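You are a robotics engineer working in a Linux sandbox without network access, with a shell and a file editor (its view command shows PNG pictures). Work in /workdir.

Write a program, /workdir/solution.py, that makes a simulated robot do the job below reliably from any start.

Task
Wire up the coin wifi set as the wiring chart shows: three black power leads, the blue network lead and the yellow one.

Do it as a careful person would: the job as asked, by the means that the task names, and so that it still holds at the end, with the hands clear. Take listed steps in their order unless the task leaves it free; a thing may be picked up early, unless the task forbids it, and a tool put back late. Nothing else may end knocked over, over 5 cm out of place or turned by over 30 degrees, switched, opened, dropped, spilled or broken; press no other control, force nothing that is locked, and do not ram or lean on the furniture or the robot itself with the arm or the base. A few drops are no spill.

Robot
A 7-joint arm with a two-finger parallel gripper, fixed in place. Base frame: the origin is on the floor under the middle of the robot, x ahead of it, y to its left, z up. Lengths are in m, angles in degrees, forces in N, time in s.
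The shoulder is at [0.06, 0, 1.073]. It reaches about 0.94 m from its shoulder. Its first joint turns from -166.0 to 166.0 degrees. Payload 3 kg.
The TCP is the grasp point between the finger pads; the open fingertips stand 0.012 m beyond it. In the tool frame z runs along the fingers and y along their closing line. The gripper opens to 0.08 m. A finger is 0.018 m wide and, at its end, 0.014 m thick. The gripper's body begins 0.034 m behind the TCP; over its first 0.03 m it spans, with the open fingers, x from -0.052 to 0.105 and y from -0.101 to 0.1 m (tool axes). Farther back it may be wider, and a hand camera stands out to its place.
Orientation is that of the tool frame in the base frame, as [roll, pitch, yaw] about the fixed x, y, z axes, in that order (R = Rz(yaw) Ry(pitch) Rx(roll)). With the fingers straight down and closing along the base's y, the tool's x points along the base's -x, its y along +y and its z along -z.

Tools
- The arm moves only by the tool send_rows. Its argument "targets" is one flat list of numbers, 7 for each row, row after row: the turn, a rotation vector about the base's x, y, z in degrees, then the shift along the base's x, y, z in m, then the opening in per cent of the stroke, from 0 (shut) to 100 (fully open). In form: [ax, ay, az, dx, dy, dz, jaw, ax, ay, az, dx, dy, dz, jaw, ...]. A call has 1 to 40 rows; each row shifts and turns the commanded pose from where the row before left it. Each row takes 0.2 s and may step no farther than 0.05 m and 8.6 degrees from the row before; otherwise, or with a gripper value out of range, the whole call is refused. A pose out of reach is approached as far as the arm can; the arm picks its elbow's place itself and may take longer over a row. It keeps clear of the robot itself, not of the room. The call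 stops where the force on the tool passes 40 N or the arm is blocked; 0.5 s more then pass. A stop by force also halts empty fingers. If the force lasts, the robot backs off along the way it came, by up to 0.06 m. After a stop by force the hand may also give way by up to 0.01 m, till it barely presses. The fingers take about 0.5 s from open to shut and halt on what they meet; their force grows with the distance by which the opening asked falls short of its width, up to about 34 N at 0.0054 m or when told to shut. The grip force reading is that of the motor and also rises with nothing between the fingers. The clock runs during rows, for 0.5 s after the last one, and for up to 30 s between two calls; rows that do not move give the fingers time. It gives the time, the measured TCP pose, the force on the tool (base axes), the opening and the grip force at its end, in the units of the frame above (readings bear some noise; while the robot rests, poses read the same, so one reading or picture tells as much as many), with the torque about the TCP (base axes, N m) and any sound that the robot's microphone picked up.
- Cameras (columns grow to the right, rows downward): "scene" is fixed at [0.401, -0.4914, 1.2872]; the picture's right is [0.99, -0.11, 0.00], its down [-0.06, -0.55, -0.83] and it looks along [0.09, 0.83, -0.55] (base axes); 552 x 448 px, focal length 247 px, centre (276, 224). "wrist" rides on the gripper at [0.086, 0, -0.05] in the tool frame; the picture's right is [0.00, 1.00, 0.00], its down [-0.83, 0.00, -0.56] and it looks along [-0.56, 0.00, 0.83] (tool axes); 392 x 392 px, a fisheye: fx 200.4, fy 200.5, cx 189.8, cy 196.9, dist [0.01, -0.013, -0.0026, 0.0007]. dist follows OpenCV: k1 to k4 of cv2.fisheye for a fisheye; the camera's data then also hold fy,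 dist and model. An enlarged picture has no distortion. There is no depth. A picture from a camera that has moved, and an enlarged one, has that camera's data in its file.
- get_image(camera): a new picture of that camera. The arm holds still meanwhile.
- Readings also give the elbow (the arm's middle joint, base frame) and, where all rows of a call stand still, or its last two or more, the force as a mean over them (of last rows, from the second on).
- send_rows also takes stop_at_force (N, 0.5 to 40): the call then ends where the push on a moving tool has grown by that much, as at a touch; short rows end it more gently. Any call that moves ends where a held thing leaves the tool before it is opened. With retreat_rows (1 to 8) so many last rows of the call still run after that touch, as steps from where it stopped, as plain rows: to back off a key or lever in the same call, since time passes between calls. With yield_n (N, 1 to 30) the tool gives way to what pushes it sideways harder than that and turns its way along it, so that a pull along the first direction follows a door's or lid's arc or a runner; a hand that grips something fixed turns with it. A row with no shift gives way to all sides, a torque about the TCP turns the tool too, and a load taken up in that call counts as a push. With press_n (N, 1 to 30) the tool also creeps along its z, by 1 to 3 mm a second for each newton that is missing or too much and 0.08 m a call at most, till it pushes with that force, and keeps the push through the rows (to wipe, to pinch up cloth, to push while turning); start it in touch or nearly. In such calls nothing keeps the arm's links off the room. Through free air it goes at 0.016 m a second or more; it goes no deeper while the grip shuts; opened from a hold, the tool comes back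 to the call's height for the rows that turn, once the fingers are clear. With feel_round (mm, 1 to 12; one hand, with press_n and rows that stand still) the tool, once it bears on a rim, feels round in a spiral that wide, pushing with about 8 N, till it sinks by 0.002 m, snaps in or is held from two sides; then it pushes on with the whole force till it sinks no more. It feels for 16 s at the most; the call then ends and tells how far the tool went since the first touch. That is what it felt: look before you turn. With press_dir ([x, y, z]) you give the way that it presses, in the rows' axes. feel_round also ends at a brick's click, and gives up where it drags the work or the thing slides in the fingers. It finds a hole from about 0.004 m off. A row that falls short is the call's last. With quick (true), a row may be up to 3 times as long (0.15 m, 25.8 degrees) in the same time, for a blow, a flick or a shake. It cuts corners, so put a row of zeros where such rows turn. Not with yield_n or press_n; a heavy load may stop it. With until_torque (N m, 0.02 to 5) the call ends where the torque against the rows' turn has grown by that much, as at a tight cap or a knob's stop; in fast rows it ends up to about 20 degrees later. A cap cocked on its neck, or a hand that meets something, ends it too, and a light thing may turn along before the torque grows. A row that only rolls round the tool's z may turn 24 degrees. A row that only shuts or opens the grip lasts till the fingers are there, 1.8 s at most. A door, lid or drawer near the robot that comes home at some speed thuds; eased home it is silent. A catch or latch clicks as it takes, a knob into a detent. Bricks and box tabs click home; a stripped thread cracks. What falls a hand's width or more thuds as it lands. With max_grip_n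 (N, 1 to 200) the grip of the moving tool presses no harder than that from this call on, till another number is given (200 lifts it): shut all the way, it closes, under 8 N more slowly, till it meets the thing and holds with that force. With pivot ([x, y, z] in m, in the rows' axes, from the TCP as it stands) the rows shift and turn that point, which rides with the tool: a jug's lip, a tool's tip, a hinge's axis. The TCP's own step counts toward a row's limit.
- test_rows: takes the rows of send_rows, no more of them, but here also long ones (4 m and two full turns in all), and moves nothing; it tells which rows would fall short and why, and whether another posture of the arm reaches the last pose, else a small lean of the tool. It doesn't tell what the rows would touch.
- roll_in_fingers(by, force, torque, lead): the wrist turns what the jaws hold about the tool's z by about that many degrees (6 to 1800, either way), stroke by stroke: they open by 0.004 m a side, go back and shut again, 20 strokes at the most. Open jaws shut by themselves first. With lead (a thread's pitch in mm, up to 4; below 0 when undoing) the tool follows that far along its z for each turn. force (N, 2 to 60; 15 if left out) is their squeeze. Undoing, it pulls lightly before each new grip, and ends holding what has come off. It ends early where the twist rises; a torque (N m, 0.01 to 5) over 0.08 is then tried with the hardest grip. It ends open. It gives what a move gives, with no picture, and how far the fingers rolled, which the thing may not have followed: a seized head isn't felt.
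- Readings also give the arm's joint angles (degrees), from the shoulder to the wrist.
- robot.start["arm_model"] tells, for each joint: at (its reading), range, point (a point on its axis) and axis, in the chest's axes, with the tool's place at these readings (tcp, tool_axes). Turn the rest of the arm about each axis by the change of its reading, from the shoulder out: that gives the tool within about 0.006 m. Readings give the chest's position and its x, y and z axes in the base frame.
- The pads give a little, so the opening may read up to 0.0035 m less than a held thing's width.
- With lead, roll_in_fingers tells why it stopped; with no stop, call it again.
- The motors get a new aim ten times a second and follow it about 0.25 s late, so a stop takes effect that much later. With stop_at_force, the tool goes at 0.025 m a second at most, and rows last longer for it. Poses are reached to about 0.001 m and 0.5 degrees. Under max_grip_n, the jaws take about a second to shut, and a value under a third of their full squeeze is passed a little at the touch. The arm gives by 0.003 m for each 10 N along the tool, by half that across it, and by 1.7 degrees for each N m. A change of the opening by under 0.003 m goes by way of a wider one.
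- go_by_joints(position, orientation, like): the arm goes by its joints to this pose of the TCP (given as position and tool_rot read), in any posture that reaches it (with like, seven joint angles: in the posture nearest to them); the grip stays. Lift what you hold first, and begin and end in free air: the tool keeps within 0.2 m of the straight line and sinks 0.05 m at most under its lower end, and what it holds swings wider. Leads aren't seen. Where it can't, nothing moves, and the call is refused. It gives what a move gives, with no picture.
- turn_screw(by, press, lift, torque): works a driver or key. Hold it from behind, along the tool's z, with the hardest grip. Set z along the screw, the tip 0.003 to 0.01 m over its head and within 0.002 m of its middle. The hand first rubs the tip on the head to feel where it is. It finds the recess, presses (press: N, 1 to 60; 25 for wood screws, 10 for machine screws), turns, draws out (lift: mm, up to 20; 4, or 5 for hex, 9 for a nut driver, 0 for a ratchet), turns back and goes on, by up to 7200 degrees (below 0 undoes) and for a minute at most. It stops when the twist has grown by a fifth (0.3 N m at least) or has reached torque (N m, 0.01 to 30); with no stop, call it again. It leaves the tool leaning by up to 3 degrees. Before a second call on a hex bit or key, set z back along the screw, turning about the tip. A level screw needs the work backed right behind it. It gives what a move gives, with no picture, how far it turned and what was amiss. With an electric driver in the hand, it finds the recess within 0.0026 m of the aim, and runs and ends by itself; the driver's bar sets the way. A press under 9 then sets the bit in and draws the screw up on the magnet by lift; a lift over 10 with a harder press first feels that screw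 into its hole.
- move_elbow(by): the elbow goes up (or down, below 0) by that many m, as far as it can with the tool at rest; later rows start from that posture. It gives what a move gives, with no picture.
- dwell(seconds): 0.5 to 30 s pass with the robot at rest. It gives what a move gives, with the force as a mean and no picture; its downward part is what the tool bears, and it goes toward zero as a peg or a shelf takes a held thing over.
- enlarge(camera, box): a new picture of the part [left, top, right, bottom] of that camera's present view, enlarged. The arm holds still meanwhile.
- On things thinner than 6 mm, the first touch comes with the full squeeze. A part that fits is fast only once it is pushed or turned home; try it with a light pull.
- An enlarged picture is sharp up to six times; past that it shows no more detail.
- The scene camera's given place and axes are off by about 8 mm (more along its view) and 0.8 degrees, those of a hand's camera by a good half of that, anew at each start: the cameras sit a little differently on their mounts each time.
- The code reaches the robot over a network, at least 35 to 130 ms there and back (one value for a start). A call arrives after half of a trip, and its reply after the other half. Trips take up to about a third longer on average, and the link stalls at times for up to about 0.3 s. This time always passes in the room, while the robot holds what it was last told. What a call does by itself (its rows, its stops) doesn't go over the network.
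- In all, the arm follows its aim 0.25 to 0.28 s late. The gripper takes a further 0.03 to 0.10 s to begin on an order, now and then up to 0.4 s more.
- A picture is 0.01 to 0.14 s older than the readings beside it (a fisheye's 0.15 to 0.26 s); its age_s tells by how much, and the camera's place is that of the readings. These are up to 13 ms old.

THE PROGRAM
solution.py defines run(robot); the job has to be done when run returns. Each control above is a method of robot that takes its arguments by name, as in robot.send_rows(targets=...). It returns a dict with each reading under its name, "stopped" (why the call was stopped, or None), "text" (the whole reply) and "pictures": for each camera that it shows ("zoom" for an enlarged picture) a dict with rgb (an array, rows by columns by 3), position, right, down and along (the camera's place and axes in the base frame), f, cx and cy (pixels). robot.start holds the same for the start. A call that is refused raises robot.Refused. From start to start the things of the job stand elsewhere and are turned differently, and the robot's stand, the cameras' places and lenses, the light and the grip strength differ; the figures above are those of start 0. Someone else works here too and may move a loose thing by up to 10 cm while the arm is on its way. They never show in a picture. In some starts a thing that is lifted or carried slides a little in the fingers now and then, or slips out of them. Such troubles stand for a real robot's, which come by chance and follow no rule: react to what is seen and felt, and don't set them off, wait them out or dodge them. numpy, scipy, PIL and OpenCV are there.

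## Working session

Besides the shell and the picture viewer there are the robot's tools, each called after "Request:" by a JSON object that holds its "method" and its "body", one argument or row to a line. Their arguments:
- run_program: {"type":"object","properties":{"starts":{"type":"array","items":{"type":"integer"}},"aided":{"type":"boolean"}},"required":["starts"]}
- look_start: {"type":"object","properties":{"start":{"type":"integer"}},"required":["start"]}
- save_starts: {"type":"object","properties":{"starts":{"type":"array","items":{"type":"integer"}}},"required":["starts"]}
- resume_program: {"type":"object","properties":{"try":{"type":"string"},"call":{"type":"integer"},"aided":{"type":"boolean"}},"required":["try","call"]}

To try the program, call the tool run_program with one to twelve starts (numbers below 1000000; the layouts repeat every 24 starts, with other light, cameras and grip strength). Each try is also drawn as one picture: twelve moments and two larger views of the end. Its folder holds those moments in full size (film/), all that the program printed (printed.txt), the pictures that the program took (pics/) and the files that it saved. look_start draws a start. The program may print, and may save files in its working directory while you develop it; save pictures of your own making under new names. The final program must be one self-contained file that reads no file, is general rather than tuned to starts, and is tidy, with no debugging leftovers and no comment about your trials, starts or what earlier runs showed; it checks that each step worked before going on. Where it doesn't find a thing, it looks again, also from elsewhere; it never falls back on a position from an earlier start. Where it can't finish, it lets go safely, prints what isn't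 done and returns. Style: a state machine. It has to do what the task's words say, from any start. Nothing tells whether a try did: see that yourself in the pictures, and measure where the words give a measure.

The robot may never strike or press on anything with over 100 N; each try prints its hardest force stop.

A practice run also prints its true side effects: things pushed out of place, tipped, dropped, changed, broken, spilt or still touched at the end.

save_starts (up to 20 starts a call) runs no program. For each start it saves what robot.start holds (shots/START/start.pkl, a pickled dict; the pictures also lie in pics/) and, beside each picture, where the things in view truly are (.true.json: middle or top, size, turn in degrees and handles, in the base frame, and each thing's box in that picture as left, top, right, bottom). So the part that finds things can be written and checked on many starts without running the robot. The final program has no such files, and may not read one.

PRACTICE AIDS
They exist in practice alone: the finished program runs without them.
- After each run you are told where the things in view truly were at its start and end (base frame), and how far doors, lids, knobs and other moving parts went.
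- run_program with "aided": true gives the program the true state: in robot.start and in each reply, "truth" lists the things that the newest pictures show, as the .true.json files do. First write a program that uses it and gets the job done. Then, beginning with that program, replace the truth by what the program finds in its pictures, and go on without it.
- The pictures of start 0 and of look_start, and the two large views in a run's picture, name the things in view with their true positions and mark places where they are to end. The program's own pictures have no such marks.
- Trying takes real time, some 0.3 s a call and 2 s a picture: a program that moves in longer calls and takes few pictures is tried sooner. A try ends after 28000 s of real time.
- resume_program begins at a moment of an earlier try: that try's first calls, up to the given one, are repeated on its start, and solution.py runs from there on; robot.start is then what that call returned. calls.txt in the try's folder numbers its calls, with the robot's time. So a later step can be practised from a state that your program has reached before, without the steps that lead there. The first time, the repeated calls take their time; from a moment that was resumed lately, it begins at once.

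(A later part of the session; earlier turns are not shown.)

```bash
cd /workdir && cat src/f_cables.py src/g_plan.py
```

```text
# ---------------------------------------------------------------- following cables

CABLE_LENGTH = {"black": 0.555, "blue": 0.535, "yellow": 0.358}      # from boot to boot
PLUG_LENGTH = 0.048
STRIDE = 0.003


def cable_costs(sheet, colour, plugs):
    """What it costs to follow a cable across each spot: nothing on it, a little where it may be hidden."""
    own = cv2.GaussianBlur(sheet.ink[colour], (0, 0), 0.001 / sheet.res)
    cover = np.max([ink for name, ink in sheet.ink.items() if name != colour], axis=0)
    bodies = np.zeros(sheet.shape, np.float32)
    for plug in plugs:
        for part in plug.parts()[:2]:
            k = (sheet.flat(part) - sheet.lo) / sheet.res
            cv2.fillConvexPoly(bodies, cv2.convexHull(np.round(k[:, ::-1]).astype(np.int32)), 1)
    cover = cv2.dilate(np.maximum(cover, bodies), np.ones((3, 3)))
    return np.minimum(3 * ramp(own * (1 - bodies), 0.8, 0.0) ** 2, 3 - 2.4 * cover)


def follow(sheet, costs, colour, plug, others):
    """Follow the cable from a plug along all its likely ways.

    Gives the best (cost, path) to each of the other plugs, the (cost, path) of ways that leave the picture,
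    and the path as far as the cable shows clearly.
    """
    turns = np.radians([-28, -16, -8, -3, 0, 3, 8, 16, 28])
    bend = 1.5 * abs(turns) + 7 * turns ** 2
    mouths = np.array([sheet.flat(other.rear()) for other in others]).reshape(-1, 2)
    inward = np.radians([other.yaw for other in others])
    xy = sheet.flat(plug.rear()) + np.array([[0, 0], [1, 0], [-1, 0], [0, 1], [0, -1]]) * 0.0015
    way, cost = np.full(5, np.radians(plug.yaw + 180)), np.zeros(5)
    trail, joins, exits, clearest = [], {}, {}, (np.inf,)

    def path(step, k):
        points = []
        for places, parents in trail[step::-1]:
            points.append(places[k])
            k = parents[k]
        return np.array(points[::-1])

    for step in range(int(1.2 * CABLE_LENGTH[colour] / STRIDE)):
        parent = np.repeat(np.arange(len(way)), len(turns))
        way, cost = (way[:, None] + turns).ravel(), (cost[:, None] + bend).ravel()
        xy = xy[parent] + STRIDE * np.c_[np.cos(way), np.sin(way)]
        k = tuple(np.clip(np.round((xy - sheet.lo) / sheet.res).astype(int), 0, np.array(sheet.shape) - 1).T)
        cost = cost + costs[k]
        order = np.argsort(cost)
        order = order[cost[order] < cost.min() + 14]
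        cells = np.floor(np.c_[xy / 0.0012, way % (2 * np.pi) / 0.14])[order] @ [1e7, 1e3, 1]
        keep = order[np.sort(np.unique(cells, return_index=True)[1])][:900]
        gone = (sheet.seen[k] == 0)[keep] | (xy[keep] < sheet.lo).any(1) | (xy[keep] > sheet.place(sheet.shape)).any(1)
        xy, way, cost = xy[keep], way[keep], cost[keep]
        trail.append((xy, parent[keep]))
        if step * STRIDE < CABLE_LENGTH[colour]:
            clearest = min(clearest, (cost[0] - 0.4 * step, step, 0))
        for i in np.flatnonzero(gone)[:20]:
            spot = tuple(np.round(xy[i] / 0.01))
            if cost[i] < exits.get(spot, (np.inf,))[0]:
                exits[spot] = cost[i], step, i
        miss = np.linalg.norm(xy[:, None] - mouths, axis=2)
        total = cost[:, None] + (miss / 0.003) ** 2 + 14 * (1 - np.cos(way[:, None] - inward))
        total += min((((step + 1) * STRIDE - CABLE_LENGTH[colour]) / 0.014) ** 2, 12)
        for j, i in enumerate(total.argmin(0)):
            if miss[i, j] < 0.006 and total[i, j] < joins.get(j, (np.inf,))[0]:
                joins[j] = total[i, j], step, i
        cost = np.where(gone, np.inf, cost)
        if cost.min() > 90:
            break
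    return ({j: (c, path(step, i)) for j, (c, step, i) in joins.items()},
            [(c, path(step, i)) for c, step, i in sorted(exits.values())[:6]], path(*clearest[1:]))


def course(sheet, plug, mate, plugs):
    """Points along a lead from a plug's tip on. Where that plug wasn't found, the lead is followed from its mate."""
    start = plug or mate
    joins, _, path = follow(sheet, cable_costs(sheet, start.colour, plugs), start.colour, start, [mate] if plug and mate else [])
    if joins and joins[0][0] < 45:
        path = joins[0][1]
    if plug:
        way, unseen = heading(plug.yaw)[:2], 0.0
    else:
        path = path[::-1]
        way, unseen = unit(path[0] - path[:6][-1]), CABLE_LENGTH[mate.colour] - len(path) * STRIDE
    return np.vstack([path[0] + np.arange(PLUG_LENGTH + unseen, 0, -STRIDE)[:, None] * way, path])


def link_costs(sheet, ends, plugs):
    """For each two black plugs, how unlikely it looks that one cable joins them."""
    costs, links = cable_costs(sheet, "black", plugs), np.full((6, 6), 32.0)
    traced = [follow(sheet, costs, "black", end, ends) for end in ends]
    for i, j in itertools.combinations(range(len(ends)), 2):
        ways = [50.0] + [traced[a][0][b][0] for a, b in ((i, j), (j, i)) if b in traced[a][0]]
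        for (cost_a, a), (cost_b, b) in itertools.product(traced[i][1], traced[j][1]):
            apart = np.linalg.norm(a[-1] - b[-1])
            if apart > 0.003 and (len(a) + len(b)) * STRIDE + apart < CABLE_LENGTH["black"] + 0.02:
                ways.append(cost_a + cost_b + 14 + 20 * apart)
        links[i, j] = links[j, i] = min(ways)
    return links


class Pairing:
    """Which of the six black plugs share a lead, judged from the cables and from how the plugs have moved."""

    ORDERS = np.array(list(itertools.permutations(range(6))))
    WAYS = np.array([m for m in ORDERS if (m[m] == range(6)).all() and (m != range(6)).all()])

    def __init__(self):
        self.ends, self.handled, self.cost = None, [], np.zeros(len(self.WAYS))

    def moved(self, plug, now):
        """The hand has taken this plug and left it as now (None: nobody knows where)."""
        for i, end in enumerate(self.ends or ()):
            if end is plug:
                self.ends[i] = now
                self.handled.append(i)

    def update(self, ends, links):
        ends = (ends + [None] * 6)[:6]

        def apart(old, new):
            return np.array([[a.offset(b) if a and b else np.nan for b in new] for a in old])

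        if self.ends is None:
            beside = np.nan_to_num(np.clip((apart(ends, ends) - 0.05) / 0.015, 0, 5), nan=3)
            prior = beside[range(6), self.WAYS].sum(1) / 2
        else:
            shift, prior = apart(self.ends, ends), np.full(len(self.WAYS), np.inf)
            dragged, disturbed = (np.nan_to_num((shift > 0.004) * np.minimum(base + shift / scale, top), nan=4)
                                  for base, scale, top in ((1, 0.08, 5), (3, 0.025, 9)))
            same = (self.WAYS[:, self.ORDERS][:, None] == self.ORDERS[:, self.WAYS].swapaxes(0, 1)).all(3)
            for k, way in enumerate(self.WAYS):
                move = np.where(np.isin(way, self.handled)[:, None], dragged, disturbed)
                total = self.cost[k] + move[range(6), self.ORDERS].sum(1)
                prior = np.minimum(prior, np.where(same[:, k], total, np.inf).min(1))
        seen = links[range(6), self.WAYS].sum(1) / 2
        cost = prior + np.maximum(seen - seen.min() - 3, 0)
        self.ends, self.handled, self.cost = ends, [], np.minimum(cost - cost.min(), 25)

    def mate(self, plug):
        return self.ends[self.WAYS[self.cost.argmin()][self.ends.index(plug)]]

    def margin(self, plug):
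        """How much less likely any other mate of this plug is."""
        mates = self.WAYS[:, self.ends.index(plug)]
        return self.cost[mates != mates[self.cost.argmin()]].min()


# ---------------------------------------------------------------- room for the hand

# What stands on the table, as x0, x1, y0, y1 and height in the row frame.
FIXTURES = np.array([
    [0.0, 0.10, 0.355, 0.485, 0.0555], [0.065, 0.10, 0.355, 0.485, 0.18],        # modem and its rods
    [0.0, 0.09, 0.145, 0.305, 0.0555],                                           # hub
    [0.0, 0.17, -0.095, 0.095, 0.0555], [0.06, 0.17, -0.095, 0.095, 0.28],       # timer and its tower
    [0.0, 0.10, -0.265, -0.145, 0.0555], [0.04, 0.09, -0.235, -0.175, 0.28],     # aerial and its mast
    [0.11, 0.50, -0.50, 0.80, 0.30],                                             # chart
])


def box_skin(x0, x1, y0, y1, z0, z1, step=0.012):
    ticks = [np.linspace(a, b, 2 + int((b - a) / step)) for a, b in ((x0, x1), (y0, y1), (z0, z1))]
    points = np.stack(np.meshgrid(*ticks), -1).reshape(-1, 3)
    return points[((points == points.min(0)) | (points == points.max(0))).any(1)]


HAND = np.vstack([box_skin(-0.022, 0.022, -0.101, 0.101, -0.05, -0.034),
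                  box_skin(-0.033, 0.033, -0.101, 0.101, -0.10, -0.05, 0.02),
                  box_skin(-0.052, -0.03, -0.04, 0.04, -0.11, -0.052, 0.02),
                  box_skin(0.03, 0.108, -0.03, 0.03, -0.11, -0.041, 0.02),
                  box_skin(-0.05, 0.05, -0.05, 0.05, -0.30, -0.10, 0.03)])
TIP_Z = 0.0122      # the fingertips in the tool frame


def fingertips(inner, outer):
    """Points on the ends of both fingers, from inner to outer away from the hand's middle."""
    x, y = np.meshgrid(np.linspace(-0.009, 0.009, 10), np.linspace(inner, outer, 2 + int((outer - inner) / 0.0015)))
    return np.vstack([np.c_[x.ravel(), side * y.ravel(), np.full(x.size, TIP_Z)] for side in (-1, 1)])


class Room:
    """How low the hand may go over the devices and the plugs in them."""

    def __init__(self, plugged):
        plugs = [[-0.040, 0, plug.p[1] - 0.007, plug.p[1] + 0.007, SOCKET_Z + 0.007] for plug in plugged]
        self.plugged = list(plugged)
        self.boxes = np.vstack([FIXTURES, *plugs]) + [-0.003, 0.003, -0.003, 0.003, 0.001]

    def lowest(self, xy, angles, opening):
        """The least height of the TCP at xy."""
        y = opening / 2 + np.array([[0, 0.007, 0.014], [0, 0.012, 0.024]])
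        fingers = [[x, side * b, z] for x in (-0.0095, 0, 0.0095) for side in (-1, 1)
                   for z, row in zip((TIP_Z, -0.012), y) for b in row]
        points = np.vstack([HAND, fingers]) @ hand_axes(*angles).T + [xy[0], xy[1], 0]
        floor = -points[:len(HAND), 2].min() + 0.015
        x, y, z = points[points[:, 0] > -0.045].T[..., None]
        x0, x1, y0, y1, top = self.boxes.T
        return np.max((top - z) * ((x > x0) & (x < x1) & (y > y0) & (y < y1)), initial=floor)

    def free(self, stops, opening):
        """Whether the straight ways between the stops keep clear."""
        for (p, a), (q, b) in zip(stops, stops[1:]):
            n = int(max(np.linalg.norm((q - p)[:2]) / 0.008, abs(b - a).max() / 4))
            for t in np.linspace(0, 1, n + 2)[1:-1] if n else ():
                at = p + t * (q - p)
                if at[2] < self.lowest(at, a + t * (b - a), opening) + 0.006:
                    return False
        return True

    def route(self, start, goal, opening, height):
        """Stops from start to goal: straight if that is clear, else by way of the open table."""
        (p, a), (q, b) = ((np.array(place, float), np.array(angles, float)) for place, angles in (start, goal))
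        for x, z in itertools.product((1.0, -0.09, -0.14), (height, 0.11, 0.2)):
            over_p, over_q = (np.r_[s[:2], max(s[2], z)] for s in (p, q))
            out_p, out_q = (np.r_[min(s[0], x), s[1:]] for s in (over_p, over_q))
            stops = [(p, a), (over_p, a), (out_p, a), (out_q, b), (over_q, b), (q, b)]
            if self.free(stops, opening):
                break
        return [s for before, s in zip(stops, stops[1:]) if not all(map(np.allclose, before, s))] or [(q, b)]


# ---------------------------------------------------------------- choosing a grasp

DEEPEST = {"power": 0.0118, "net": 0.0140}      # how far past the TCP a plug's middle may lie and still hold
TUG_COST = 4.2                                  # a grasp more doubtful than this is worse than a tug at the cable
GRIP_BACK = 0.002                               # the TCP goes this far behind the plug's middle


def relief(sheet, target, plugs):
    """Heights of what lies on the table round the target."""
    def paint(layer, xy, value):
        k = np.round((xy - sheet.lo) / sheet.res).astype(np.int32)
        cv2.fillConvexPoly(layer, cv2.convexHull(k[:, ::-1].copy()), value)

    def disc(size):
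        return cv2.getStructuringElement(cv2.MORPH_ELLIPSE, (int(size / sheet.res) | 1,) * 2)

    known, tall = np.zeros(sheet.shape, np.uint8), np.zeros(sheet.shape, np.float32)
    for plug in plugs:
        for part in plug.parts():
            paint(known, sheet.flat(part), 1)
            if plug is not target and plug.p[2] < 0.015:
                paint(tall, part[:, :2], float(part[:, 2].max()))
    rest = (sheet.thing > 0.6) & (cv2.dilate(known, disc(0.003)) == 0)
    cables = cv2.morphologyEx(rest.view(np.uint8), cv2.MORPH_OPEN, disc(0.002))
    heaps = cv2.morphologyEx(cables, cv2.MORPH_OPEN, disc(0.011))
    return cv2.dilate(np.maximum(tall, 0.0042 * cables + 0.007 * heaps).astype(np.float32), disc(0.002))


def highest(sheet, heights, xy, points):
    """The least height of the TCP at xy that keeps these points of the fingers off the things below."""
    return float((sheet.at(heights, (xy[:2] + points[:, :2])[None])[0].clip(0.0008) + 0.0002 - points[:, 2]).max())


def occupied(sheet, heights, xy, points):
    return sheet.at(heights, (xy[:2] + points[:, :2])[None]).max() > 0.003


def lies_across(sheet, heights, plug):
    """Whether a cable comes up to the plug's body or tip from both sides."""
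    u, v = np.meshgrid(np.arange(-0.012, 0.024, 0.001), HALF_WIDTH[plug.kind] + np.array([0.002, 0.0035]))
    sides = (plug.p[:2] + np.dstack([u, side * v]) @ turn(UP, plug.yaw)[:2, :2].T for side in (-1, 1))
    return all(sheet.at(heights, side).max() > 0.003 for side in sides)


class Grasp:
    """A pose at which the fingers shut; the cost tells how doubtful that is."""

    def __init__(self, cost, p, angles, opening, backwards=False, goal=None):
        self.cost, self.p, self.angles, self.opening = cost, p, np.array(angles, float), opening
        self.backwards, self.goal = backwards, goal


def plan_grasp(sheet, heights, room, arm, plug):
    """The safest grasp of a plug, or None."""
    half, best = HALF_WIDTH[plug.kind], None
    rolls = (0, 4, -4, 8, -8, 12, -12) + ((17, -17) if plug.kind == "net" else ())
    covered = lies_across(sheet, heights, plug)
    for flip, roll, play, shift in itertools.product((0, 180), rolls, (0.004, 0.0025), (0, 0.003, -0.004)):
        cost = 8 * covered + flip / 45 + abs(roll) / 6 + 0.7 * (play < 0.003) + 60 * abs(shift)
        if best and cost >= best.cost or not arm.can_face(plug.p, plug.yaw + flip):
            continue
        angles, opening = (plug.yaw + flip, 0, roll), 2 * (half + play)
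        R = hand_axes(*angles)
        p = plug.p + (shift - GRIP_BACK) * heading(plug.yaw) - 0.010 * R[:, 2]
        tips, top = fingertips(opening / 2, opening / 2 + 0.0135) @ R.T, plug.p[2] - DEEPEST[plug.kind] * R[2, 2]
        z = highest(sheet, heights, p, tips)
        if z <= top:
            z = max(z, room.lowest(p, angles, opening))
        if z <= top:
            cost += 400 * (z - 0.013) + 1.0 * occupied(sheet, heights, p, tips)
            cost += 8 * occupied(sheet, heights, p, fingertips(half + 0.002, opening / 2) @ R.T)
            if not best or cost < best.cost:
                best = Grasp(cost, np.r_[p[:2], z], angles, opening, backwards=flip > 0)
    return best


def clearance(sheet, heights):
    """How far each spot on the sheet is from the nearest thing."""
    return cv2.distanceTransform(((heights < 0.001) & (sheet.seen > 0)).view(np.uint8), cv2.DIST_L2, 3) * sheet.res


def open_places(near, span):
    """Places on the table that are well out from the devices."""
    x, y = np.meshgrid(np.arange(-0.28, -0.105, 0.01), np.arange(-0.34, 0.6, 0.01))
    return np.c_[x.ravel(), y.ravel()][abs(y.ravel() - near[1]) < span]


def crowding(sheet, space, places):
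    """How awkward it is to take a plug from these places."""
    x = places[..., 0]
    return 100 * np.maximum(0.03 - sheet.at(space, places), 0) + 60 * np.maximum(np.maximum(x + 0.12, -0.255 - x), 0)


def free_spot(sheet, heights, near, anchor, reach):
    """An empty place close to near and within reach of the anchor."""
    spots = open_places(near, 0.4)
    cost = 12 * np.linalg.norm(spots - near[:2], axis=1) + crowding(sheet, clearance(sheet, heights), spots[None])[0]
    if anchor:
        cost += 100 * np.maximum(np.linalg.norm(spots - anchor.p[:2], axis=1) - reach, 0)
    return spots[cost.argmin()]


def dragged(chain, shifts):
    """Where a chain of points lies after its first point has been drawn along each of the shifts."""
    links, nodes = np.linalg.norm(np.diff(chain, axis=0), axis=1), np.repeat(chain[:, None], len(shifts), axis=1)
    for _ in range(20):
        nodes[0] += shifts / 20
        for k, link in enumerate(links):
            d = nodes[k + 1] - nodes[k]
            nodes[k + 1] = nodes[k] + d * np.minimum(1, link / (np.linalg.norm(d, axis=1, keepdims=True) + 1e-9))
    return nodes


def plan_tug(sheet, heights, room, arm, line, colour, anchor, tried):
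    """Where to pinch a lead, given from its plug's tip on, and where to draw it so that the plug comes to lie free."""
    others = heights.copy()
    for part, width in ((line, 0.008), (line[:int(PLUG_LENGTH / STRIDE)], 0.018)):
        cv2.polylines(others, [np.round((part - sheet.lo) / sheet.res).astype(np.int32)[:, ::-1].copy()], False, 0, int(width / sheet.res))
    space, opening, best, last = clearance(sheet, others), 0.014, None, -99
    for k in range(int((PLUG_LENGTH + 0.018) / STRIDE), len(line) - 4):
        xy, yaw, length = line[k], bearing(line[k - 3] - line[k + 3]), k * STRIDE - PLUG_LENGTH
        cost = TUG_COST + 8 * length + 3 * sum(np.linalg.norm(xy - old) < 0.02 for old in tried)
        slack = CABLE_LENGTH[colour] - length
        if k < last + 8 or best and cost >= best.cost or anchor and slack < 0.12:
            continue
        if sheet.at(sheet.ink[colour], line[None, k - 3:k + 4]).min() < 0.5 or xy[0] < TABLE_EDGE + 0.012:
            continue
        if any(np.linalg.norm(xy - plug.rear()[:2] + [0.02, 0]) < 0.03 for plug in room.plugged):
            continue
        if occupied(sheet, heights, xy, 1.2 * fingertips(0.005, 0.019) @ hand_axes(yaw).T):
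            continue
        yaws = [a for a in (yaw, yaw + 180) if arm.can_face(xy, a) and room.lowest(xy, (a, 0, 0), opening) < TIP_Z]
        if not yaws:
            continue
        last, shifts = k, open_places(xy, 0.35) - xy
        shifts = shifts[unit(shifts) @ heading(yaw)[:2] < 0.2]
        if len(shifts):
            ends = dragged(line[:k - 6][::5][::-1], shifts)[-3:]
            total = cost + crowding(sheet, space, ends).max(0) + 3 * np.linalg.norm(shifts, axis=1)
            total += 100 * np.maximum(0.04 - np.linalg.norm(ends[-1] - line[0], axis=1), 0)
            if anchor:
                total += 100 * np.maximum(np.linalg.norm(xy + shifts - anchor.rear()[:2], axis=1) - slack + 0.05, 0)
            if not best or total.min() < best.cost:
                way = min(yaws, key=lambda a: abs(wrap(a - arm.wrist_middle(xy))))
                best = Grasp(total.min(), np.r_[xy, TIP_Z], (way, 0, 0), opening, goal=xy + shifts[total.argmin()])
    return best
```

```bash
cd /workdir && cat src/h_job.py
```

```text
# ---------------------------------------------------------------- the job

# The wiring chart; the lead with the least slack comes first.
CHART = [("black", "hub 24 V", "aerial 24 V"), ("black", "hub 9 V", "modem 9 V"), ("black", "hub 5 V", "timer 5 V"),
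         ("blue", "modem LAN", "timer NET IN"), ("yellow", "timer NET OUT", "aerial LAN")]
COUNT = {"black": 6, "blue": 2, "yellow": 2}
TRIES = 14                  # for each lead
HOME = -0.0135              # a plug's middle when it is fully in
CARRY_Z = 0.06
AHEAD = np.array([1.0, 0.0, 0.0])
LEVEL = np.zeros(3)
LOOKOUTS = [(-0.15, 0.12, 0.45), (-0.21, 0.19, 0.45), (-0.19, 0.05, 0.45)]      # camera places over the table

# Camera place, hand angles and devices for the pictures that fix the row and the camera's mount.
SURVEY = [((-0.20, 0.33, 0.17), (0, 15, 0), ("modem", "hub")), ((-0.15, 0.28, 0.19), (40, -15, 0), ("modem",)),
          ((-0.15, 0.28, 0.17), (-45, 0, 10), ("hub",)), ((-0.17, 0.10, 0.12), (0, 20, -15), ("hub", "timer")),
          ((-0.17, -0.06, 0.22), (30, -15, 0), ("timer",)), ((-0.17, -0.10, 0.15), (-25, 10, 15), ("timer", "aerial"))]


def seated(colour, socket):
    return Plug(colour, socket_place(socket) + HOME * AHEAD, 0, 1.0)


class Job:
    """A state machine: each state is a method that returns the next one, or None at the end."""

    def __init__(self, robot):
        self.arm, self.pairing = Arm(robot), Pairing()
        self.plugged, self.loose = {}, []           # plugs by their socket, and those on the table
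        self.doubtful, self.felt = [], set()        # sockets to be checked by touch, and those that were
        self.failures, self.pinches = [], []        # plugs that could not be taken, and spots that were pinched
        self.tries, self.idle_looks = {wire: 0 for wire in CHART}, 0
        self.sheet = self.plug = self.socket = self.grasp = self.held = None

    # ------------------------------------------------ helpers

    def room(self, *more):
        return Room([*self.plugged.values(), *more])

    def plugs(self):
        return [*self.plugged.values(), *self.loose]

    def mate(self, plug):
        if plug.colour == "black":
            return self.pairing.mate(plug)
        return next((p for p in self.plugs() if p.colour == plug.colour and p is not plug), None)

    def anchor(self, mate):
        return mate if mate in self.plugged.values() else None

    def plan(self, plug, room=None):
        grasp = plan_grasp(self.sheet, relief(self.sheet, plug, self.plugs()), room or self.room(), self.arm, plug)
        if grasp:
            grasp.cost += TUG_COST * sum(old.offset(plug) < 0.01 for old in self.failures)
        return grasp

    def plan_tug(self, plug, mate):
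        line, heights = course(self.sheet, plug, mate, self.plugs()), relief(self.sheet, plug, self.plugs())
        return plan_tug(self.sheet, heights, self.room(), self.arm, line, (plug or mate).colour, self.anchor(mate), self.pinches)

    def travel(self, p, angles, height=0.085, step=0.035, **options):
        arm = self.arm
        angles = np.r_[arm.wrist_yaw(p, angles[0]), angles[1:]]
        stops = self.room().route((arm.p, arm.angles), (p, angles), arm.opening, height)
        return arm.send(arm.rows(stops, step), **options) and np.linalg.norm(arm.p - p) < 0.01

    def point_camera(self, place, angles):
        self.travel(np.array(place) - hand_axes(*angles) @ CAMERA, angles)
        return self.arm.look()

    def come_down(self, grasp):
        """Lower the open fingers into a grasp; False if something is in the way."""
        arm, above = self.arm, grasp.p + 0.014 * UP
        arm.opening, angles = grasp.opening, np.r_[arm.wrist_yaw(above, grasp.angles[0]), grasp.angles[1:]]
        if not (self.travel(above + 0.012 * UP, angles, height=0.07) and arm.settle(above, angles)):
            return False
        if abs(arm.angles - angles).max() > 3:
            return False
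        if arm.move(grasp.p, angles, step=0.0012, stop_at_force=3) and np.linalg.norm(grasp.p - arm.p) > 0.0006:
            arm.move(grasp.p, angles, stop_at_force=3)
        return arm.p[2] < grasp.p[2] + 0.0018

    def shut_on_plug(self):
        """Shut lightly, and squeeze only if the plug alone is between the fingers."""
        for force in (8, 200):
            self.arm.grip(0, force)
            if not -0.003 < self.arm.gap - 2 * HALF_WIDTH[self.plug.kind] < 0.0012:
                return False
        return True

    def holding(self):
        return self.arm.gap > 0.007

    def let_go(self, opening):
        """Open so far, rise clear of the devices and open fully, so that nothing rides along."""
        arm = self.arm
        arm.grip(opening)
        arm.move(np.r_[arm.p[:2], max(arm.p[2], 0.075)], step=0.012)
        arm.grip(STROKE)

    # ------------------------------------------------ finding things

    def find_devices(self):
        arm = self.arm
        views = [View(picture) for picture in arm.reply["pictures"].values()]
        arm.move(np.r_[arm.p[:2], 1.1])
        for way in (45, 0, -45, 90, -90, None):
            row, misfit = find_row(views)
            if misfit < 0.7:
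                arm.move(row.world([-0.2, 0.1, 0.35]), (row.yaw, 0, 0))
                row, misfit = find_row([arm.look()])
                if misfit < 0.45:
                    arm.work_in(row)
                    return self.survey
            if way is not None:
                arm.move(0.4 * heading(way) + 1.15 * UP, (way, 15, 0))
                views = [arm.look()]
        print("The coin wifi set was not found.")
        return self.finish

    def survey(self):
        arm, sightings = self.arm, []
        for nearer in (0.0, 0.02, -0.02):
            for place, angles, devices in SURVEY:
                wide = self.point_camera(place + nearer * UP, angles)
                for device in devices:
                    expected = {name: socket_place(name) for name in SOCKETS if name.startswith(device)}
                    view = arm.zoom(wide, np.vstack([p + block(0, 0, 0.025, 0.02) for p in expected.values()]))
                    sightings += [(view, *found) for found in find_sockets(view, arm.frame, expected, 0.025).items()]
            if len(sightings) >= 10:
                row, arm.mount, miss = adjust(sightings, arm.frame)
                arm.work_in(row)
                if len({name.split()[0] for (_, name, _), m in zip(sightings, miss) if m < 0.6}) >= 3 and np.median(miss) < 0.5:
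                    return self.scan
        print("The sockets were not found.")
        return self.finish

    def scan(self):
        """Look over the whole table, from another place each time that a look has led to nothing."""
        arm, place = self.arm, LOOKOUTS[self.idle_looks % len(LOOKOUTS)]
        wide = self.point_camera(place, (0, -28, 0))
        tiles = [arm.zoom(wide, [x, y, 0] + block(-0.11, 0.11, 0.116, 0))
                 for y in place[1] + 0.216 * np.arange(-2, 3) for x in (-0.225, -0.08)]
        self.sheet = Sheet(tiles, arm.frame, (TABLE_EDGE - 0.01, place[1] - 0.54), (0.005, place[1] + 0.54), 0.0006)
        pops, arm.heard = arm.heard.count("pop"), ""
        if pops:
            self.felt.clear()
        bare = [socket for socket, plug in self.plugged.items()
                if socket not in self.felt and fit_plug(self.sheet, plug, 0.006, 6).score < 0.05]
        self.doubtful = list(self.plugged) if pops > len(bare) else bare
        return self.check_socket if self.doubtful else self.sort_out

    def sort_out(self):
        """Find the loose plugs, and which of the black ones belong together."""
        self.loose = []
        for colour, count in COUNT.items():
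            taken = [plug for plug in self.plugged.values() if plug.colour == colour]
            if len(taken) < count:
                self.loose += find_plugs(self.sheet, colour, count - len(taken), taken)
        if sum(plug.colour == "black" for plug in self.plugged.values()) < COUNT["black"]:
            ends = [plug for plug in self.plugs() if plug.colour == "black"]
            self.pairing.update(ends, link_costs(self.sheet, ends, self.plugs()))
        return self.choose

    # ------------------------------------------------ deciding

    def choose(self):
        """Go on with the first open lead; only if a second look brings no way to do so, turn to a later one."""
        wires = [wire for wire in CHART if not set(wire[1:]) <= set(self.plugged) and self.tries[wire] < TRIES]
        for wire in wires if self.idle_looks else wires[:1]:
            state = self.next_step(wire[0], wire[1:])
            if state:
                self.tries[wire], self.idle_looks = self.tries[wire] + 1, 0
                return state
        self.idle_looks += 1
        return self.scan if wires and self.idle_looks < len(LOOKOUTS) else self.finish

    def next_step(self, colour, sockets):
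        """The state that brings one lead on: take one of its plugs, or else draw one into the open."""
        empty = [socket for socket in sockets if socket not in self.plugged]
        if len(empty) == 1:
            pairs = [(self.mate(self.plugged[s]), self.plugged[s]) for s in sockets if s in self.plugged]
        else:
            pairs = [(p, self.mate(p)) for p in self.loose if p.colour == colour and not self.anchor(self.mate(p))]
        pairs = [(plug, mate) for plug, mate in pairs if plug in self.loose or plug is None and self.idle_looks]
        grasps = {plug: self.plan(plug) for plug, _ in pairs if plug}
        takes = [(grasp.cost, plug) for plug, grasp in grasps.items() if grasp]
        limit = max(TUG_COST, min((cost for cost, _ in takes), default=np.inf))
        if limit > TUG_COST:
            tugs = [(self.plan_tug(plug, mate), plug) for plug, mate in pairs]
            tugs = [(tug, plug) for tug, plug in tugs if tug and tug.cost < limit]
            if tugs:
                self.grasp, self.plug = min(tugs, key=lambda option: option[0].cost)
                return self.tug
        options = [(plug, socket) for cost, plug in takes if cost <= limit for socket in empty]
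        if not options:
            return None
        self.plug, self.socket = min(options, key=lambda option: self.effort(*option, sockets, grasps))
        self.grasp = grasps[self.plug]
        return self.make_way

    def effort(self, plug, socket, sockets, grasps):
        """Lower for a short carry that clears the strip by the devices and leaves the other plug easy to take."""
        cost, mate = 0.2 * grasps[plug].cost + 4 * abs(plug.p[1] - SOCKETS[socket][1]), self.mate(plug)
        if mate in grasps:
            other = next(s for s in sockets if s != socket)
            drag = np.linalg.norm(mate.p - socket_place(socket)) - CABLE_LENGTH[plug.colour] + 0.15
            cost += 0.4 * min(grasps[mate].cost if grasps[mate] else np.inf, 6) - 6 * (plug.p[0] + mate.p[0] + 0.3)
            cost += 4 * abs(mate.p[1] - SOCKETS[other][1]) + 15 * max(drag, 0)
        elif len(grasps) > 1:
            cost += 6
        return cost

    def make_way(self):
        """First lay aside any plug that the next one would shut in."""
        future = seated(self.plug.colour, self.socket)
        for plug in self.loose:
            if plug is not self.plug and np.linalg.norm(plug.p - future.p) < 0.08 and not self.plan(plug, self.room(future)):
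                grasp = self.plan(plug)
                if grasp and grasp.cost < 8:
                    self.plug, self.socket, self.grasp = plug, None, grasp
                    break
        return self.approach

    # ------------------------------------------------ handling a lead

    def tug(self):
        """Pinch the cable lightly and draw its plug out into the open."""
        arm, grasp = self.arm, self.grasp
        self.pinches.append(grasp.p[:2])
        if self.come_down(grasp):
            arm.grip(0.002)
            if 0.0028 < arm.gap < 0.005:
                self.pairing.moved(self.plug, None)
                arm.move(np.r_[arm.p[:2], 0.032], step=0.005, stop_at_force=5)
                if self.travel(np.r_[grasp.goal, 0.032], grasp.angles, height=0.032, step=0.005, stop_at_force=5):
                    arm.move(np.r_[arm.p[:2], 0.022], step=0.003, stop_at_force=3)
        self.let_go(0.02)
        return self.scan

    def approach(self):
        """Look at the plug again from close by, and plan its grasp from that."""
        arm, plug, room = self.arm, self.plug, self.room()
        angles, arm.opening = np.array([self.grasp.angles[0], 0, 0]), self.grasp.opening
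        for ahead in (0.045, 0.02, 0.0):
            p = np.r_[(plug.p + ahead * heading(angles[0]))[:2], 0.085]
            if room.lowest(p, angles, arm.opening) < 0.07:
                break
        self.travel(p, angles)
        view = arm.zoom(arm.look(), plug.p + block(-0.05, 0.05, 0.05, 0) @ turn(UP, plug.yaw).T)
        sheet = Sheet([view], arm.frame, plug.p[:2] - 0.07, plug.p[:2] + 0.07, 0.0004)
        seen = fit_plug(sheet, plug, swing=12)
        if seen.score < 0.3 or seen.offset(plug) > 0.008:
            self.failures.append(plug)
            return self.scan
        others = [Plug(p.colour, p.p + seen.p - plug.p, p.yaw) for p in self.plugs() if p is not plug]
        grasp = plan_grasp(sheet, relief(sheet, seen, [seen, *others]), room, arm, seen)
        if not grasp or grasp.cost > max(self.grasp.cost + 3, TUG_COST):
            self.failures.append(plug)
            return self.choose
        plug.p, plug.yaw, self.grasp = seen.p, seen.yaw, grasp
        return self.take

    def take(self):
        arm, plug = self.arm, self.plug
        self.pairing.moved(plug, plug)
        if self.come_down(self.grasp) and self.shut_on_plug():
            self.held = np.array([(plug.p - arm.p) @ heading(plug.yaw), 0, (plug.p[2] - arm.p[2]) / -arm.R[2, 2]])
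            arm.move(np.r_[arm.p[:2], 0.035], step=0.006)
            if self.holding():
                return self.carry if self.socket and not self.grasp.backwards else self.lay_down
        self.failures.append(plug)
        self.let_go(self.grasp.opening)
        return self.scan

    def carry(self):
        arm, before = self.arm, seated(self.plug.colour, self.socket).p - self.held - 0.02 * AHEAD
        if self.travel(np.r_[-0.075, before[1], CARRY_Z], LEVEL, height=CARRY_Z, step=0.02):
            if arm.move(before, LEVEL, step=0.008) and arm.settle(before, LEVEL) and self.holding():
                return self.insert
        return self.lay_down

    def insert(self):
        """Push the plug in, feeling for the hole if need be, until it snaps home."""
        arm, snaps = self.arm, self.arm.heard.count("snap")
        arm.move(arm.p + 0.027 * AHEAD, step=0.0015, stop_at_force=16)
        for spiral in (4, 7):
            if arm.heard.count("snap") == snaps and self.holding():
                arm.press(AHEAD, 18, 10, feel_round=spiral)
        return self.try_hold if arm.heard.count("snap") > snaps else self.withdraw

    def try_hold(self):
        """A plug that is home stands a light pull."""
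        arm, x = self.arm, self.arm.p[0]
        arm.press(-AHEAD, 3, 5)
        if arm.p[0] < x - 0.005 or not self.holding():
            return self.withdraw
        arm.move(arm.p + 0.008 * AHEAD, step=0.001, stop_at_force=14)
        self.plugged[self.socket] = seated(self.plug.colour, self.socket)
        self.pairing.moved(self.plug, self.plugged[self.socket])
        self.let_go(2 * HALF_WIDTH[self.plug.kind] + 0.008)
        return self.check_socket if self.doubtful else self.scan

    def withdraw(self):
        self.arm.move(np.r_[-0.05, self.arm.p[1:]], step=0.005)
        return self.lay_down

    def lay_down(self):
        """Put the plug on a free spot, turned towards the devices, from where it can be taken afresh."""
        arm, plug, flip = self.arm, self.plug, 180 * self.grasp.backwards
        if self.holding():
            anchor, reach = self.anchor(self.mate(plug)), CABLE_LENGTH[plug.colour] - 0.08
            spot = free_spot(self.sheet, relief(self.sheet, plug, self.plugs()), arm.p, anchor, reach)
            yaw = arm.angles[0] - np.clip(wrap(arm.angles[0] + flip), -60, 60)
            self.travel(np.r_[spot, 0.035], (yaw if arm.can_face(spot, yaw) else arm.angles[0], 0, 0), height=CARRY_Z, step=0.02)
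        if self.holding():
            arm.move(np.r_[arm.p[:2], PLUG_Z + 0.001 - self.held[2]], step=0.002, stop_at_force=3)
        laid = Plug(plug.colour, np.r_[arm.p[:2], PLUG_Z], arm.angles[0] + flip)
        self.pairing.moved(plug, laid if self.holding() else None)
        self.let_go(0.045 if arm.p[0] < -0.07 else 0.024)
        return self.scan

    def check_socket(self):
        """Feel for a plug that may have been pulled out, and push it home if it is there."""
        arm, self.socket = self.arm, self.doubtful.pop()
        self.plug, self.held = self.plugged.pop(self.socket), np.array([0.004, 0, -0.007])
        self.grasp = Grasp(0, self.plug.p - self.held, LEVEL, 2 * HALF_WIDTH[self.plug.kind] + 0.01)
        self.felt.add(self.socket)
        reached = self.come_down(self.grasp)
        if reached and self.shut_on_plug():
            arm.move(arm.p + 0.01 * AHEAD, step=0.001, stop_at_force=14)
            return self.try_hold
        if not reached or self.holding():
            self.plugged[self.socket] = self.plug
        else:
            self.pairing.moved(self.plug, None)
        self.let_go(self.grasp.opening)
        return self.check_socket if self.doubtful else self.scan

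    def finish(self):
        for colour, *sockets in CHART:
            if not set(sockets) <= set(self.plugged):
                print(f"Not done: the {colour} lead from {sockets[0]} to {sockets[1]}.")


def run(robot):
    state = Job(robot).find_devices
    while state:
        state = state()
```

```bash
cd /workdir && cat dev/p_run.py dev/build.sh dev/sl.sh dev/lg.sh dev/lib.py dev/t18.py dev/t19.py dev/t20.py dev/mkres.py; nproc; free -g
```

```text
import pickle, time, traceback
import ctypes
_c = ctypes.CDLL('libc.so.6'); _c.mallopt(-3, 32 << 20); _c.mallopt(-1, 1 << 30); cv2.setNumThreads(1)
LOG = open('log.txt', 'w')
np.set_printoptions(precision=1, suppress=True, linewidth=170)
def log(*a): print(*a, file=LOG, flush=True)
def mm(p): return np.round(np.asarray(p) * 1000, 1)
def pl(p): return p and f"{p.colour[:3]}({p.p[0]*1000:.0f},{p.p[1]*1000:.0f},{p.yaw:.0f}|{p.score:.2f})"
class Spy:
    def __init__(self, robot):
        self.r, self.n, self.pics, self.start, self.Refused, self.truth, self.job = robot, 0, 0, robot.start, robot.Refused, robot.start.get('truth'), None
    def __getattr__(self, name):
        def call(**k):
            out = getattr(self.r, name)(**k); self.n += 1
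            if name in ('get_image', 'enlarge'):
                self.pics += 1
                if name == 'get_image': self.truth = out.get('truth')
            elif self.job and (out.get('stopped') or out.get('heard') or len(k) > 1):
                f = self.job.arm.frame
                log('      ', self.n, name[:4], {a: b for a, b in k.items() if a not in ('targets', 'press_dir')}, mm(f.local(out['position'])), 'F', np.array(out['contact_force']) @ f.R, out['finger_gap'], str(out.get('stopped') or '')[:90], out.get('heard', ''))
            return out
        return call
def run(robot):
    spy = Spy(robot); job = spy.job = Job(spy); arm = job.arm; state = job.find_devices; rec = []; t0 = time.time()
    if 'resume' in globals(): state = resume(job) or state
    while state:
        name = state.__name__
        try: state = state()
        except Exception: log(traceback.format_exc()); print('CRASH', name); break
        f = arm.frame; T = [t for t in spy.truth or [] if 'plug' in t['name']]
        note = ''
        if name == 'survey': note = f'{f.o.tolist()} {f.yaw} {arm.mount.tolist()}'
        if name == 'sort_out':
            note = ' '.join(map(pl, job.loose)) + f' | in {list(job.plugged)} margin {np.sort(job.pairing.cost)[1]:.1f}'
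            if T:
                def near(p): return min(range(len(T)), key=lambda i: np.linalg.norm(f.local(T[i]['centre']) - p.p))
                bad = [pl(p) for p in job.loose if np.linalg.norm(f.local(T[near(p)]['centre']) - p.p) > .008]
                if bad: note += f' FALSE {bad}'
                if len(T) == 10 and any(p.colour == 'black' for p in job.loose):
                    if any(e and job.pairing.mate(e) and near(e) ^ 1 != near(job.pairing.mate(e)) for e in job.pairing.ends): note += ' MISPAIRED'
                odd = [(mm(f.local(t['centre'])).tolist(), t['tilt']) for t in T if not -.002 < f.local(t['centre'])[2] < .009 and f.local(t['centre'])[0] < -.016]
                if odd: note += f' RAISED {odd}'
            if len(job.loose) + len(job.plugged) < 10: note += ' MISSING'
            rec.append(dict(pics=spy.pics, call=spy.n, truth=spy.truth, o=f.o, yaw=f.yaw, mount=arm.mount, plugged={s: p.colour for s, p in job.plugged.items()}))
            pickle.dump(rec, open('rec.pkl', 'wb'))
        if name in ('make_way', 'approach') and job.grasp:
            g = job.grasp; note = f'{pl(job.plug)} -> {job.socket} cost {g.cost:.1f} {"BACK" * g.backwards} roll {g.angles[2]:.0f} z {g.p[2]*1000:.1f}'
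        if name == 'tug': g = job.grasp; note = f'{pl(job.plug)} cost {g.cost:.1f} at {mm(g.p[:2])} to {mm(g.goal)}'
        if name == 'scan' and job.doubtful: note = str(job.doubtful)
        if name == 'take': note = f'gap {arm.gap} held {None if job.held is None else mm(job.held)}'
        if name == 'carry' and state == job.insert and T:
            w = arm.look(); arm.zoom(w, arm.p + box_edges(-.032, .032, -.01, .01, 0.006, .012) @ arm.R.T)
            T = [t for t in spy.truth if 'plug' in t['name']]
            t = min(T, key=lambda t: np.linalg.norm(f.local(t['centre']) - arm.p)); note = f"true held {mm(f.local(t['centre']) - arm.p)} tilt {t['tilt']} pic {spy.pics} j {arm.reply['joint angles']}"
        if name == 'sort_out' and len(rec) > 8 and len(rec[-9]['plugged']) >= len(job.plugged): print('STUCK'); state = None
        if (name, state and state.__name__) not in (('choose', 'make_way'), ('scan', 'sort_out'), ('choose', 'tug')): log(spy.n, f"{arm.reply['clock']:.0f}s/{time.time()-t0:.0f}", name, '>', state and state.__name__, note)
    print('plugged', len(job.plugged), 'tries', list(job.tries.values()))
#!/bin/bash
cd /workdir; cat src/*.py "$@" > solution.py; python3 -m py_compile solution.py
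#!/bin/bash
# short log: states only, plus unusual calls
for d in /workdir/runs/$1*; do echo "== $(basename $d)"; /workdir/dev/lg.sh $(basename $d) | python3 -c "
import sys,re
for l in sys.stdin:
    l=l.rstrip()
    if l.startswith('   '):
        if re.search(r'feel|pop|thud|limit|blocked|left|short|crack',l): print('   ',l.strip()[:170])
        continue
    if re.search(r'find_devices > survey|survey > scan|take > carry|finish',l): continue
    m=re.match(r'(\d+) (\S+) sort_out > choose (.*?) ?margin (\S+)(.*)',l)
    if m:
        if m[5].strip() or float(m[4])<8 and 'bla' in m[3]: print(m[1],'scan',m[3] if 'MISSING' in m[5] or 'FALSE' in m[5] else '', 'margin',m[4],m[5])
        continue
    m=re.match(r'(\d+) \S+ carry > insert true held (\[.*?\]) tilt (\d+)',l)
    if m:
        h=[float(x) for x in m[2][1:-1].split()]
        if abs(int(m[3])-90)>5 or abs(h[1])>1 or not -1.5<h[0]<4.5: print(m[1],'held',h,m[3])
        continue
    if 'carry > insert' in l: continue
    print(re.sub(r' \d+s/\d+','',l).replace('approach > take ','').replace(' roll 0 z 13.2','')[:200])
"; tail -1 $d/log.txt | cut -c1-30; done
#!/bin/bash
# full log without routine lines
sed -e 's/stopped in row \([0-9]*\): the force on the tool changed by as much as was asked; the commanded p/FS\1 /' -e "s/'stop_at_force'/saf/;s/'press_n'/press/;s/'feel_round'/feel/;s/'max_grip_n'/grip/;s/it sank and bears again, or is held from two sides; the commanded pose/sank/;s/| in \[.*\]\( margin\)/\1/" /workdir/runs/$1*/log.txt | grep -v -e 'insert > try_hold' -e 'try_hold > scan' -e 'make_way > app' -e 'grip: 200} .* 0.0[278][0-9]*  $'
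import glob, json, os, pickle, sys, time
from PIL import Image
for _f in sorted(glob.glob('/workdir/src/*.py')):
    exec(compile(open(_f).read(), _f, 'exec'))
def loadpic(path):
    path=path.replace('.png','')
    d=json.load(open(path+'.json')); d['rgb']=np.array(Image.open(path+'.png').convert('RGB')); return d
def load(path,mount=None): return View(loadpic(path),mount)
def save(im,path='/workdir/v/a.png'): Image.fromarray(np.asarray(im).astype(np.uint8)).save(path)
def tile(ims,cols):
    h=max(i.shape[0] for i in ims); w=max(i.shape[1] for i in ims)
    rows=(len(ims)+cols-1)//cols; W=np.zeros((h*rows,w*cols,3),np.uint8)
    for k,i in enumerate(ims):
        if i.ndim==2: i=np.dstack([i]*3)
        W[h*(k//cols):h*(k//cols)+i.shape[0],w*(k%cols):w*(k%cols)+i.shape[1]]=i
    return W
np.set_printoptions(precision=4,suppress=True,linewidth=170)
class Run:
    def __init__(s,name):
        s.dir=sorted(glob.glob(f'/workdir/runs/{name}*'))[-1]; s.rec=pickle.load(open(s.dir+'/rec.pkl','rb'))
        s.files=[f for f in sorted(glob.glob(s.dir+'/pics/*.png'),key=lambda f:int(os.path.basename(f).split('_')[0])) if not os.path.basename(f).startswith('000')]
        r=s.rec[0]; s.row=Frame(r['o'],r['yaw']); s.mount=r['mount']
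    def view(s,k): return load(s.files[k-1],s.mount)
    def sheet(s,i):
        n=s.rec[i]['pics']; return Sheet([s.view(k) for k in range(n-9,n+1)],s.row,(-.31,-.42),(0.005,.68),.0006)
    def plugged(s,i): return {k:seated(c,k) for k,c in s.rec[i]['plugged'].items()}
    def loose(s,i,sh):
        L=[]
        for c,n in COUNT.items():
            t=[p for p in s.plugged(i).values() if p.colour==c]
            if len(t)<n: L+=find_plugs(sh,c,n-len(t),t)
        return L
    def photo(s,i,res=.001):
        n=s.rec[i]['pics']; V=[s.view(k) for k in range(n-9,n+1)]
        y,x=np.meshgrid(.62-np.arange(int(.97/res))*res,.02-np.arange(round(.35/res))*res)
        G=s.row.world(np.stack([x,y,0*x+.002],-1)); best=np.full(x.shape,-1e9); im=np.zeros(x.shape+(3,),np.uint8)
        for v in V:
            uv=v.pixel(G); d=np.minimum(uv.min(-1),(392-uv).min(-1)); k=d>best; best[k]=d[k]; im[k]=v.sample(G)[k]
        return im
def pl(p): return p and f"{p.colour[:3]}({p.p[0]*1000:.0f},{p.p[1]*1000:.0f},{p.yaw:.0f}|{p.score:.2f})"
def show(sh):
    im=np.full(sh.shape+(3,),255.)
    for lay,c in ((sh.metal,(255,0,255)),(sh.ink['black'],(0,0,0)),(sh.ink['blue'],(0,80,255)),(sh.ink['yellow'],(230,180,0))):
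        im=im*(1-lay[...,None])+lay[...,None]*c
    im[sh.seen==0]=(200,255,200)
    return np.ascontiguousarray(im.astype(np.uint8))
def draw(sh,P,im):
    for p in P:
        for part in p.parts():
            k=(sh.flat(part)-sh.lo)/sh.res
            cv2.polylines(im,[cv2.convexHull(np.round(k[:,::-1]*8).astype(np.int32))],True,(255,0,0),1,cv2.LINE_AA,3)
    return im
import ctypes
_c = ctypes.CDLL('libc.so.6'); _c.mallopt(-3, 32 << 20); _c.mallopt(-1, 1 << 30); cv2.setNumThreads(1)
exec(open('/workdir/dev/lib.py').read())
r=Run(sys.argv[1]); ims=[]
for c in sys.argv[2:]:
    i=[k for k,x in enumerate(r.rec) if x['call']==int(c)][0]
    im=r.photo(i,.001).copy(); cv2.putText(im,c,(5,20),0,.6,(255,0,0),2); ims.append(im)
save(tile(ims,1 if len(ims)<4 else 2))
exec(open('/workdir/dev/lib.py').read())
class FakeArm(Arm):
    def __init__(s,row): s.frame=row
def drawline(sh,im,line,c):
    cv2.polylines(im,[np.round((line-sh.lo)/sh.res).astype(np.int32)[:,::-1].copy()],False,c,1,cv2.LINE_AA)
def study(sh,row,L,P,which=None):
    arm=FakeArm(row); room=Room(P.values()); plugs=L+list(P.values()); im=draw(sh,L,show(sh))
    for p in L:
        H=relief(sh,p,plugs); t=time.time(); g=plan_grasp(sh,H,room,arm,p); t1=time.time()
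        msg=f'{pl(p)} grasp '+(f'{g.cost:.1f} roll {g.angles[2]} back {g.backwards} z {g.p[2]*1000:.1f}' if g else 'none')
        if not g or g.cost>4:
            same=[q for q in plugs if q.colour==p.colour and q is not p]
            if p.colour=='black':
                j=follow(sh,cable_costs(sh,'black',plugs),'black',p,same)[0]; m=same[min(j,key=lambda k:j[k][0])] if j else None
            else: m=same[0] if same else None
            line=course(sh,p,m,plugs); u=plan_tug(sh,H,room,arm,line,p.colour,m if m in P.values() else None,[])
            drawline(sh,im,line,(0,200,0))
            if u:
                msg+=f' tug {u.cost:.1f} at {u.p[:2]*1000} to {u.goal*1000}'; drawline(sh,im,np.array([u.p[:2],u.goal]),(255,0,0))
                k=np.linalg.norm(line-u.p[:2],axis=1).argmin(); drawline(sh,im,dragged(line[:k-6][::5][::-1],(u.goal-u.p[:2])[None])[:,0],(255,0,255))
                for q in fingertips(.007,.021)@hand_axes(*u.angles).T+u.p: cv2.circle(im,tuple(int(v) for v in ((q[:2]-sh.lo)/sh.res)[::-1]),0,(255,0,0))
            else: msg+=' no tug'
        print(msg,f'{t1-t:.1f}s {time.time()-t1:.1f}s')
    return im[::-1,::-1]
if __name__=='__main__':
    r=Run(sys.argv[1]); ims=[]
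    for c in sys.argv[2:]:
        i=[k for k,x in enumerate(r.rec) if x['call']==int(c)][0]; sh=r.sheet(i); print('--',c)
        ims.append(study(sh,r.row,r.loose(i,sh),r.plugged(i))[:,150:-250])
    save(np.vstack(ims))
exec(open('/workdir/dev/lib.py').read())
ims=[]; Q={}
for s in range(24):
    st=pickle.load(open(f'shots/{s}/start.pkl','rb'))
    row,m=find_row([View(p) for p in st['pictures'].values()])
    T={}
    for c in ('scene','wrist'):
        th=json.load(open(f'shots/{s}/pics/000_{c}.true.json'))['things']
        if len(th)>len(T): T=th
    im=np.full((230,480,3),255,np.uint8)
    def px(p):
        q=row.local(p); return int((.65-q[1])*400),int((.03-q[0])*400)
    for x0,x1,y0,y1,z in FIXTURES[[0,2,3,5]]: cv2.rectangle(im,px(row.world([0,y0,0])),px(row.world([.03,y1,0])),(150,150,150),-1)
    cv2.line(im,px(row.world([-.3,-.6,0])),px(row.world([-.3,.7,0])),(0,200,0))
    for t in T:
        col=(0,0,0) if 'power' in t['name'] else (0,80,255) if 'blue' in t['name'] else (230,170,0)
        if 'lead' in t['name']: cv2.polylines(im,[np.array([px(c) for c in t['corners']])],True,col,1,cv2.LINE_AA)
        else: cv2.circle(im,px(t['centre']),3,col,-1)
    sh=row.local(SHOULDER); cv2.putText(im,f'{s} sh {sh[0]:.2f},{sh[1]:.2f} n{len(T)}',(5,160),0,.45,(255,0,0),1)
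    ims.append(im[:170])
save(tile(ims,4))
exec(open('/workdir/dev/lib.py').read())
r=Run(sys.argv[1])
open('/workdir/dev/tmp.py','w').write(f'\nROW_O={r.row.o.tolist()}; ROW_YAW={r.row.yaw}; MOUNT={r.mount.tolist()}\n')
2
               total        used        free      shared  buff/cache   available
Mem:               3           0           3           0           0           3
Swap:              0           0           0
```

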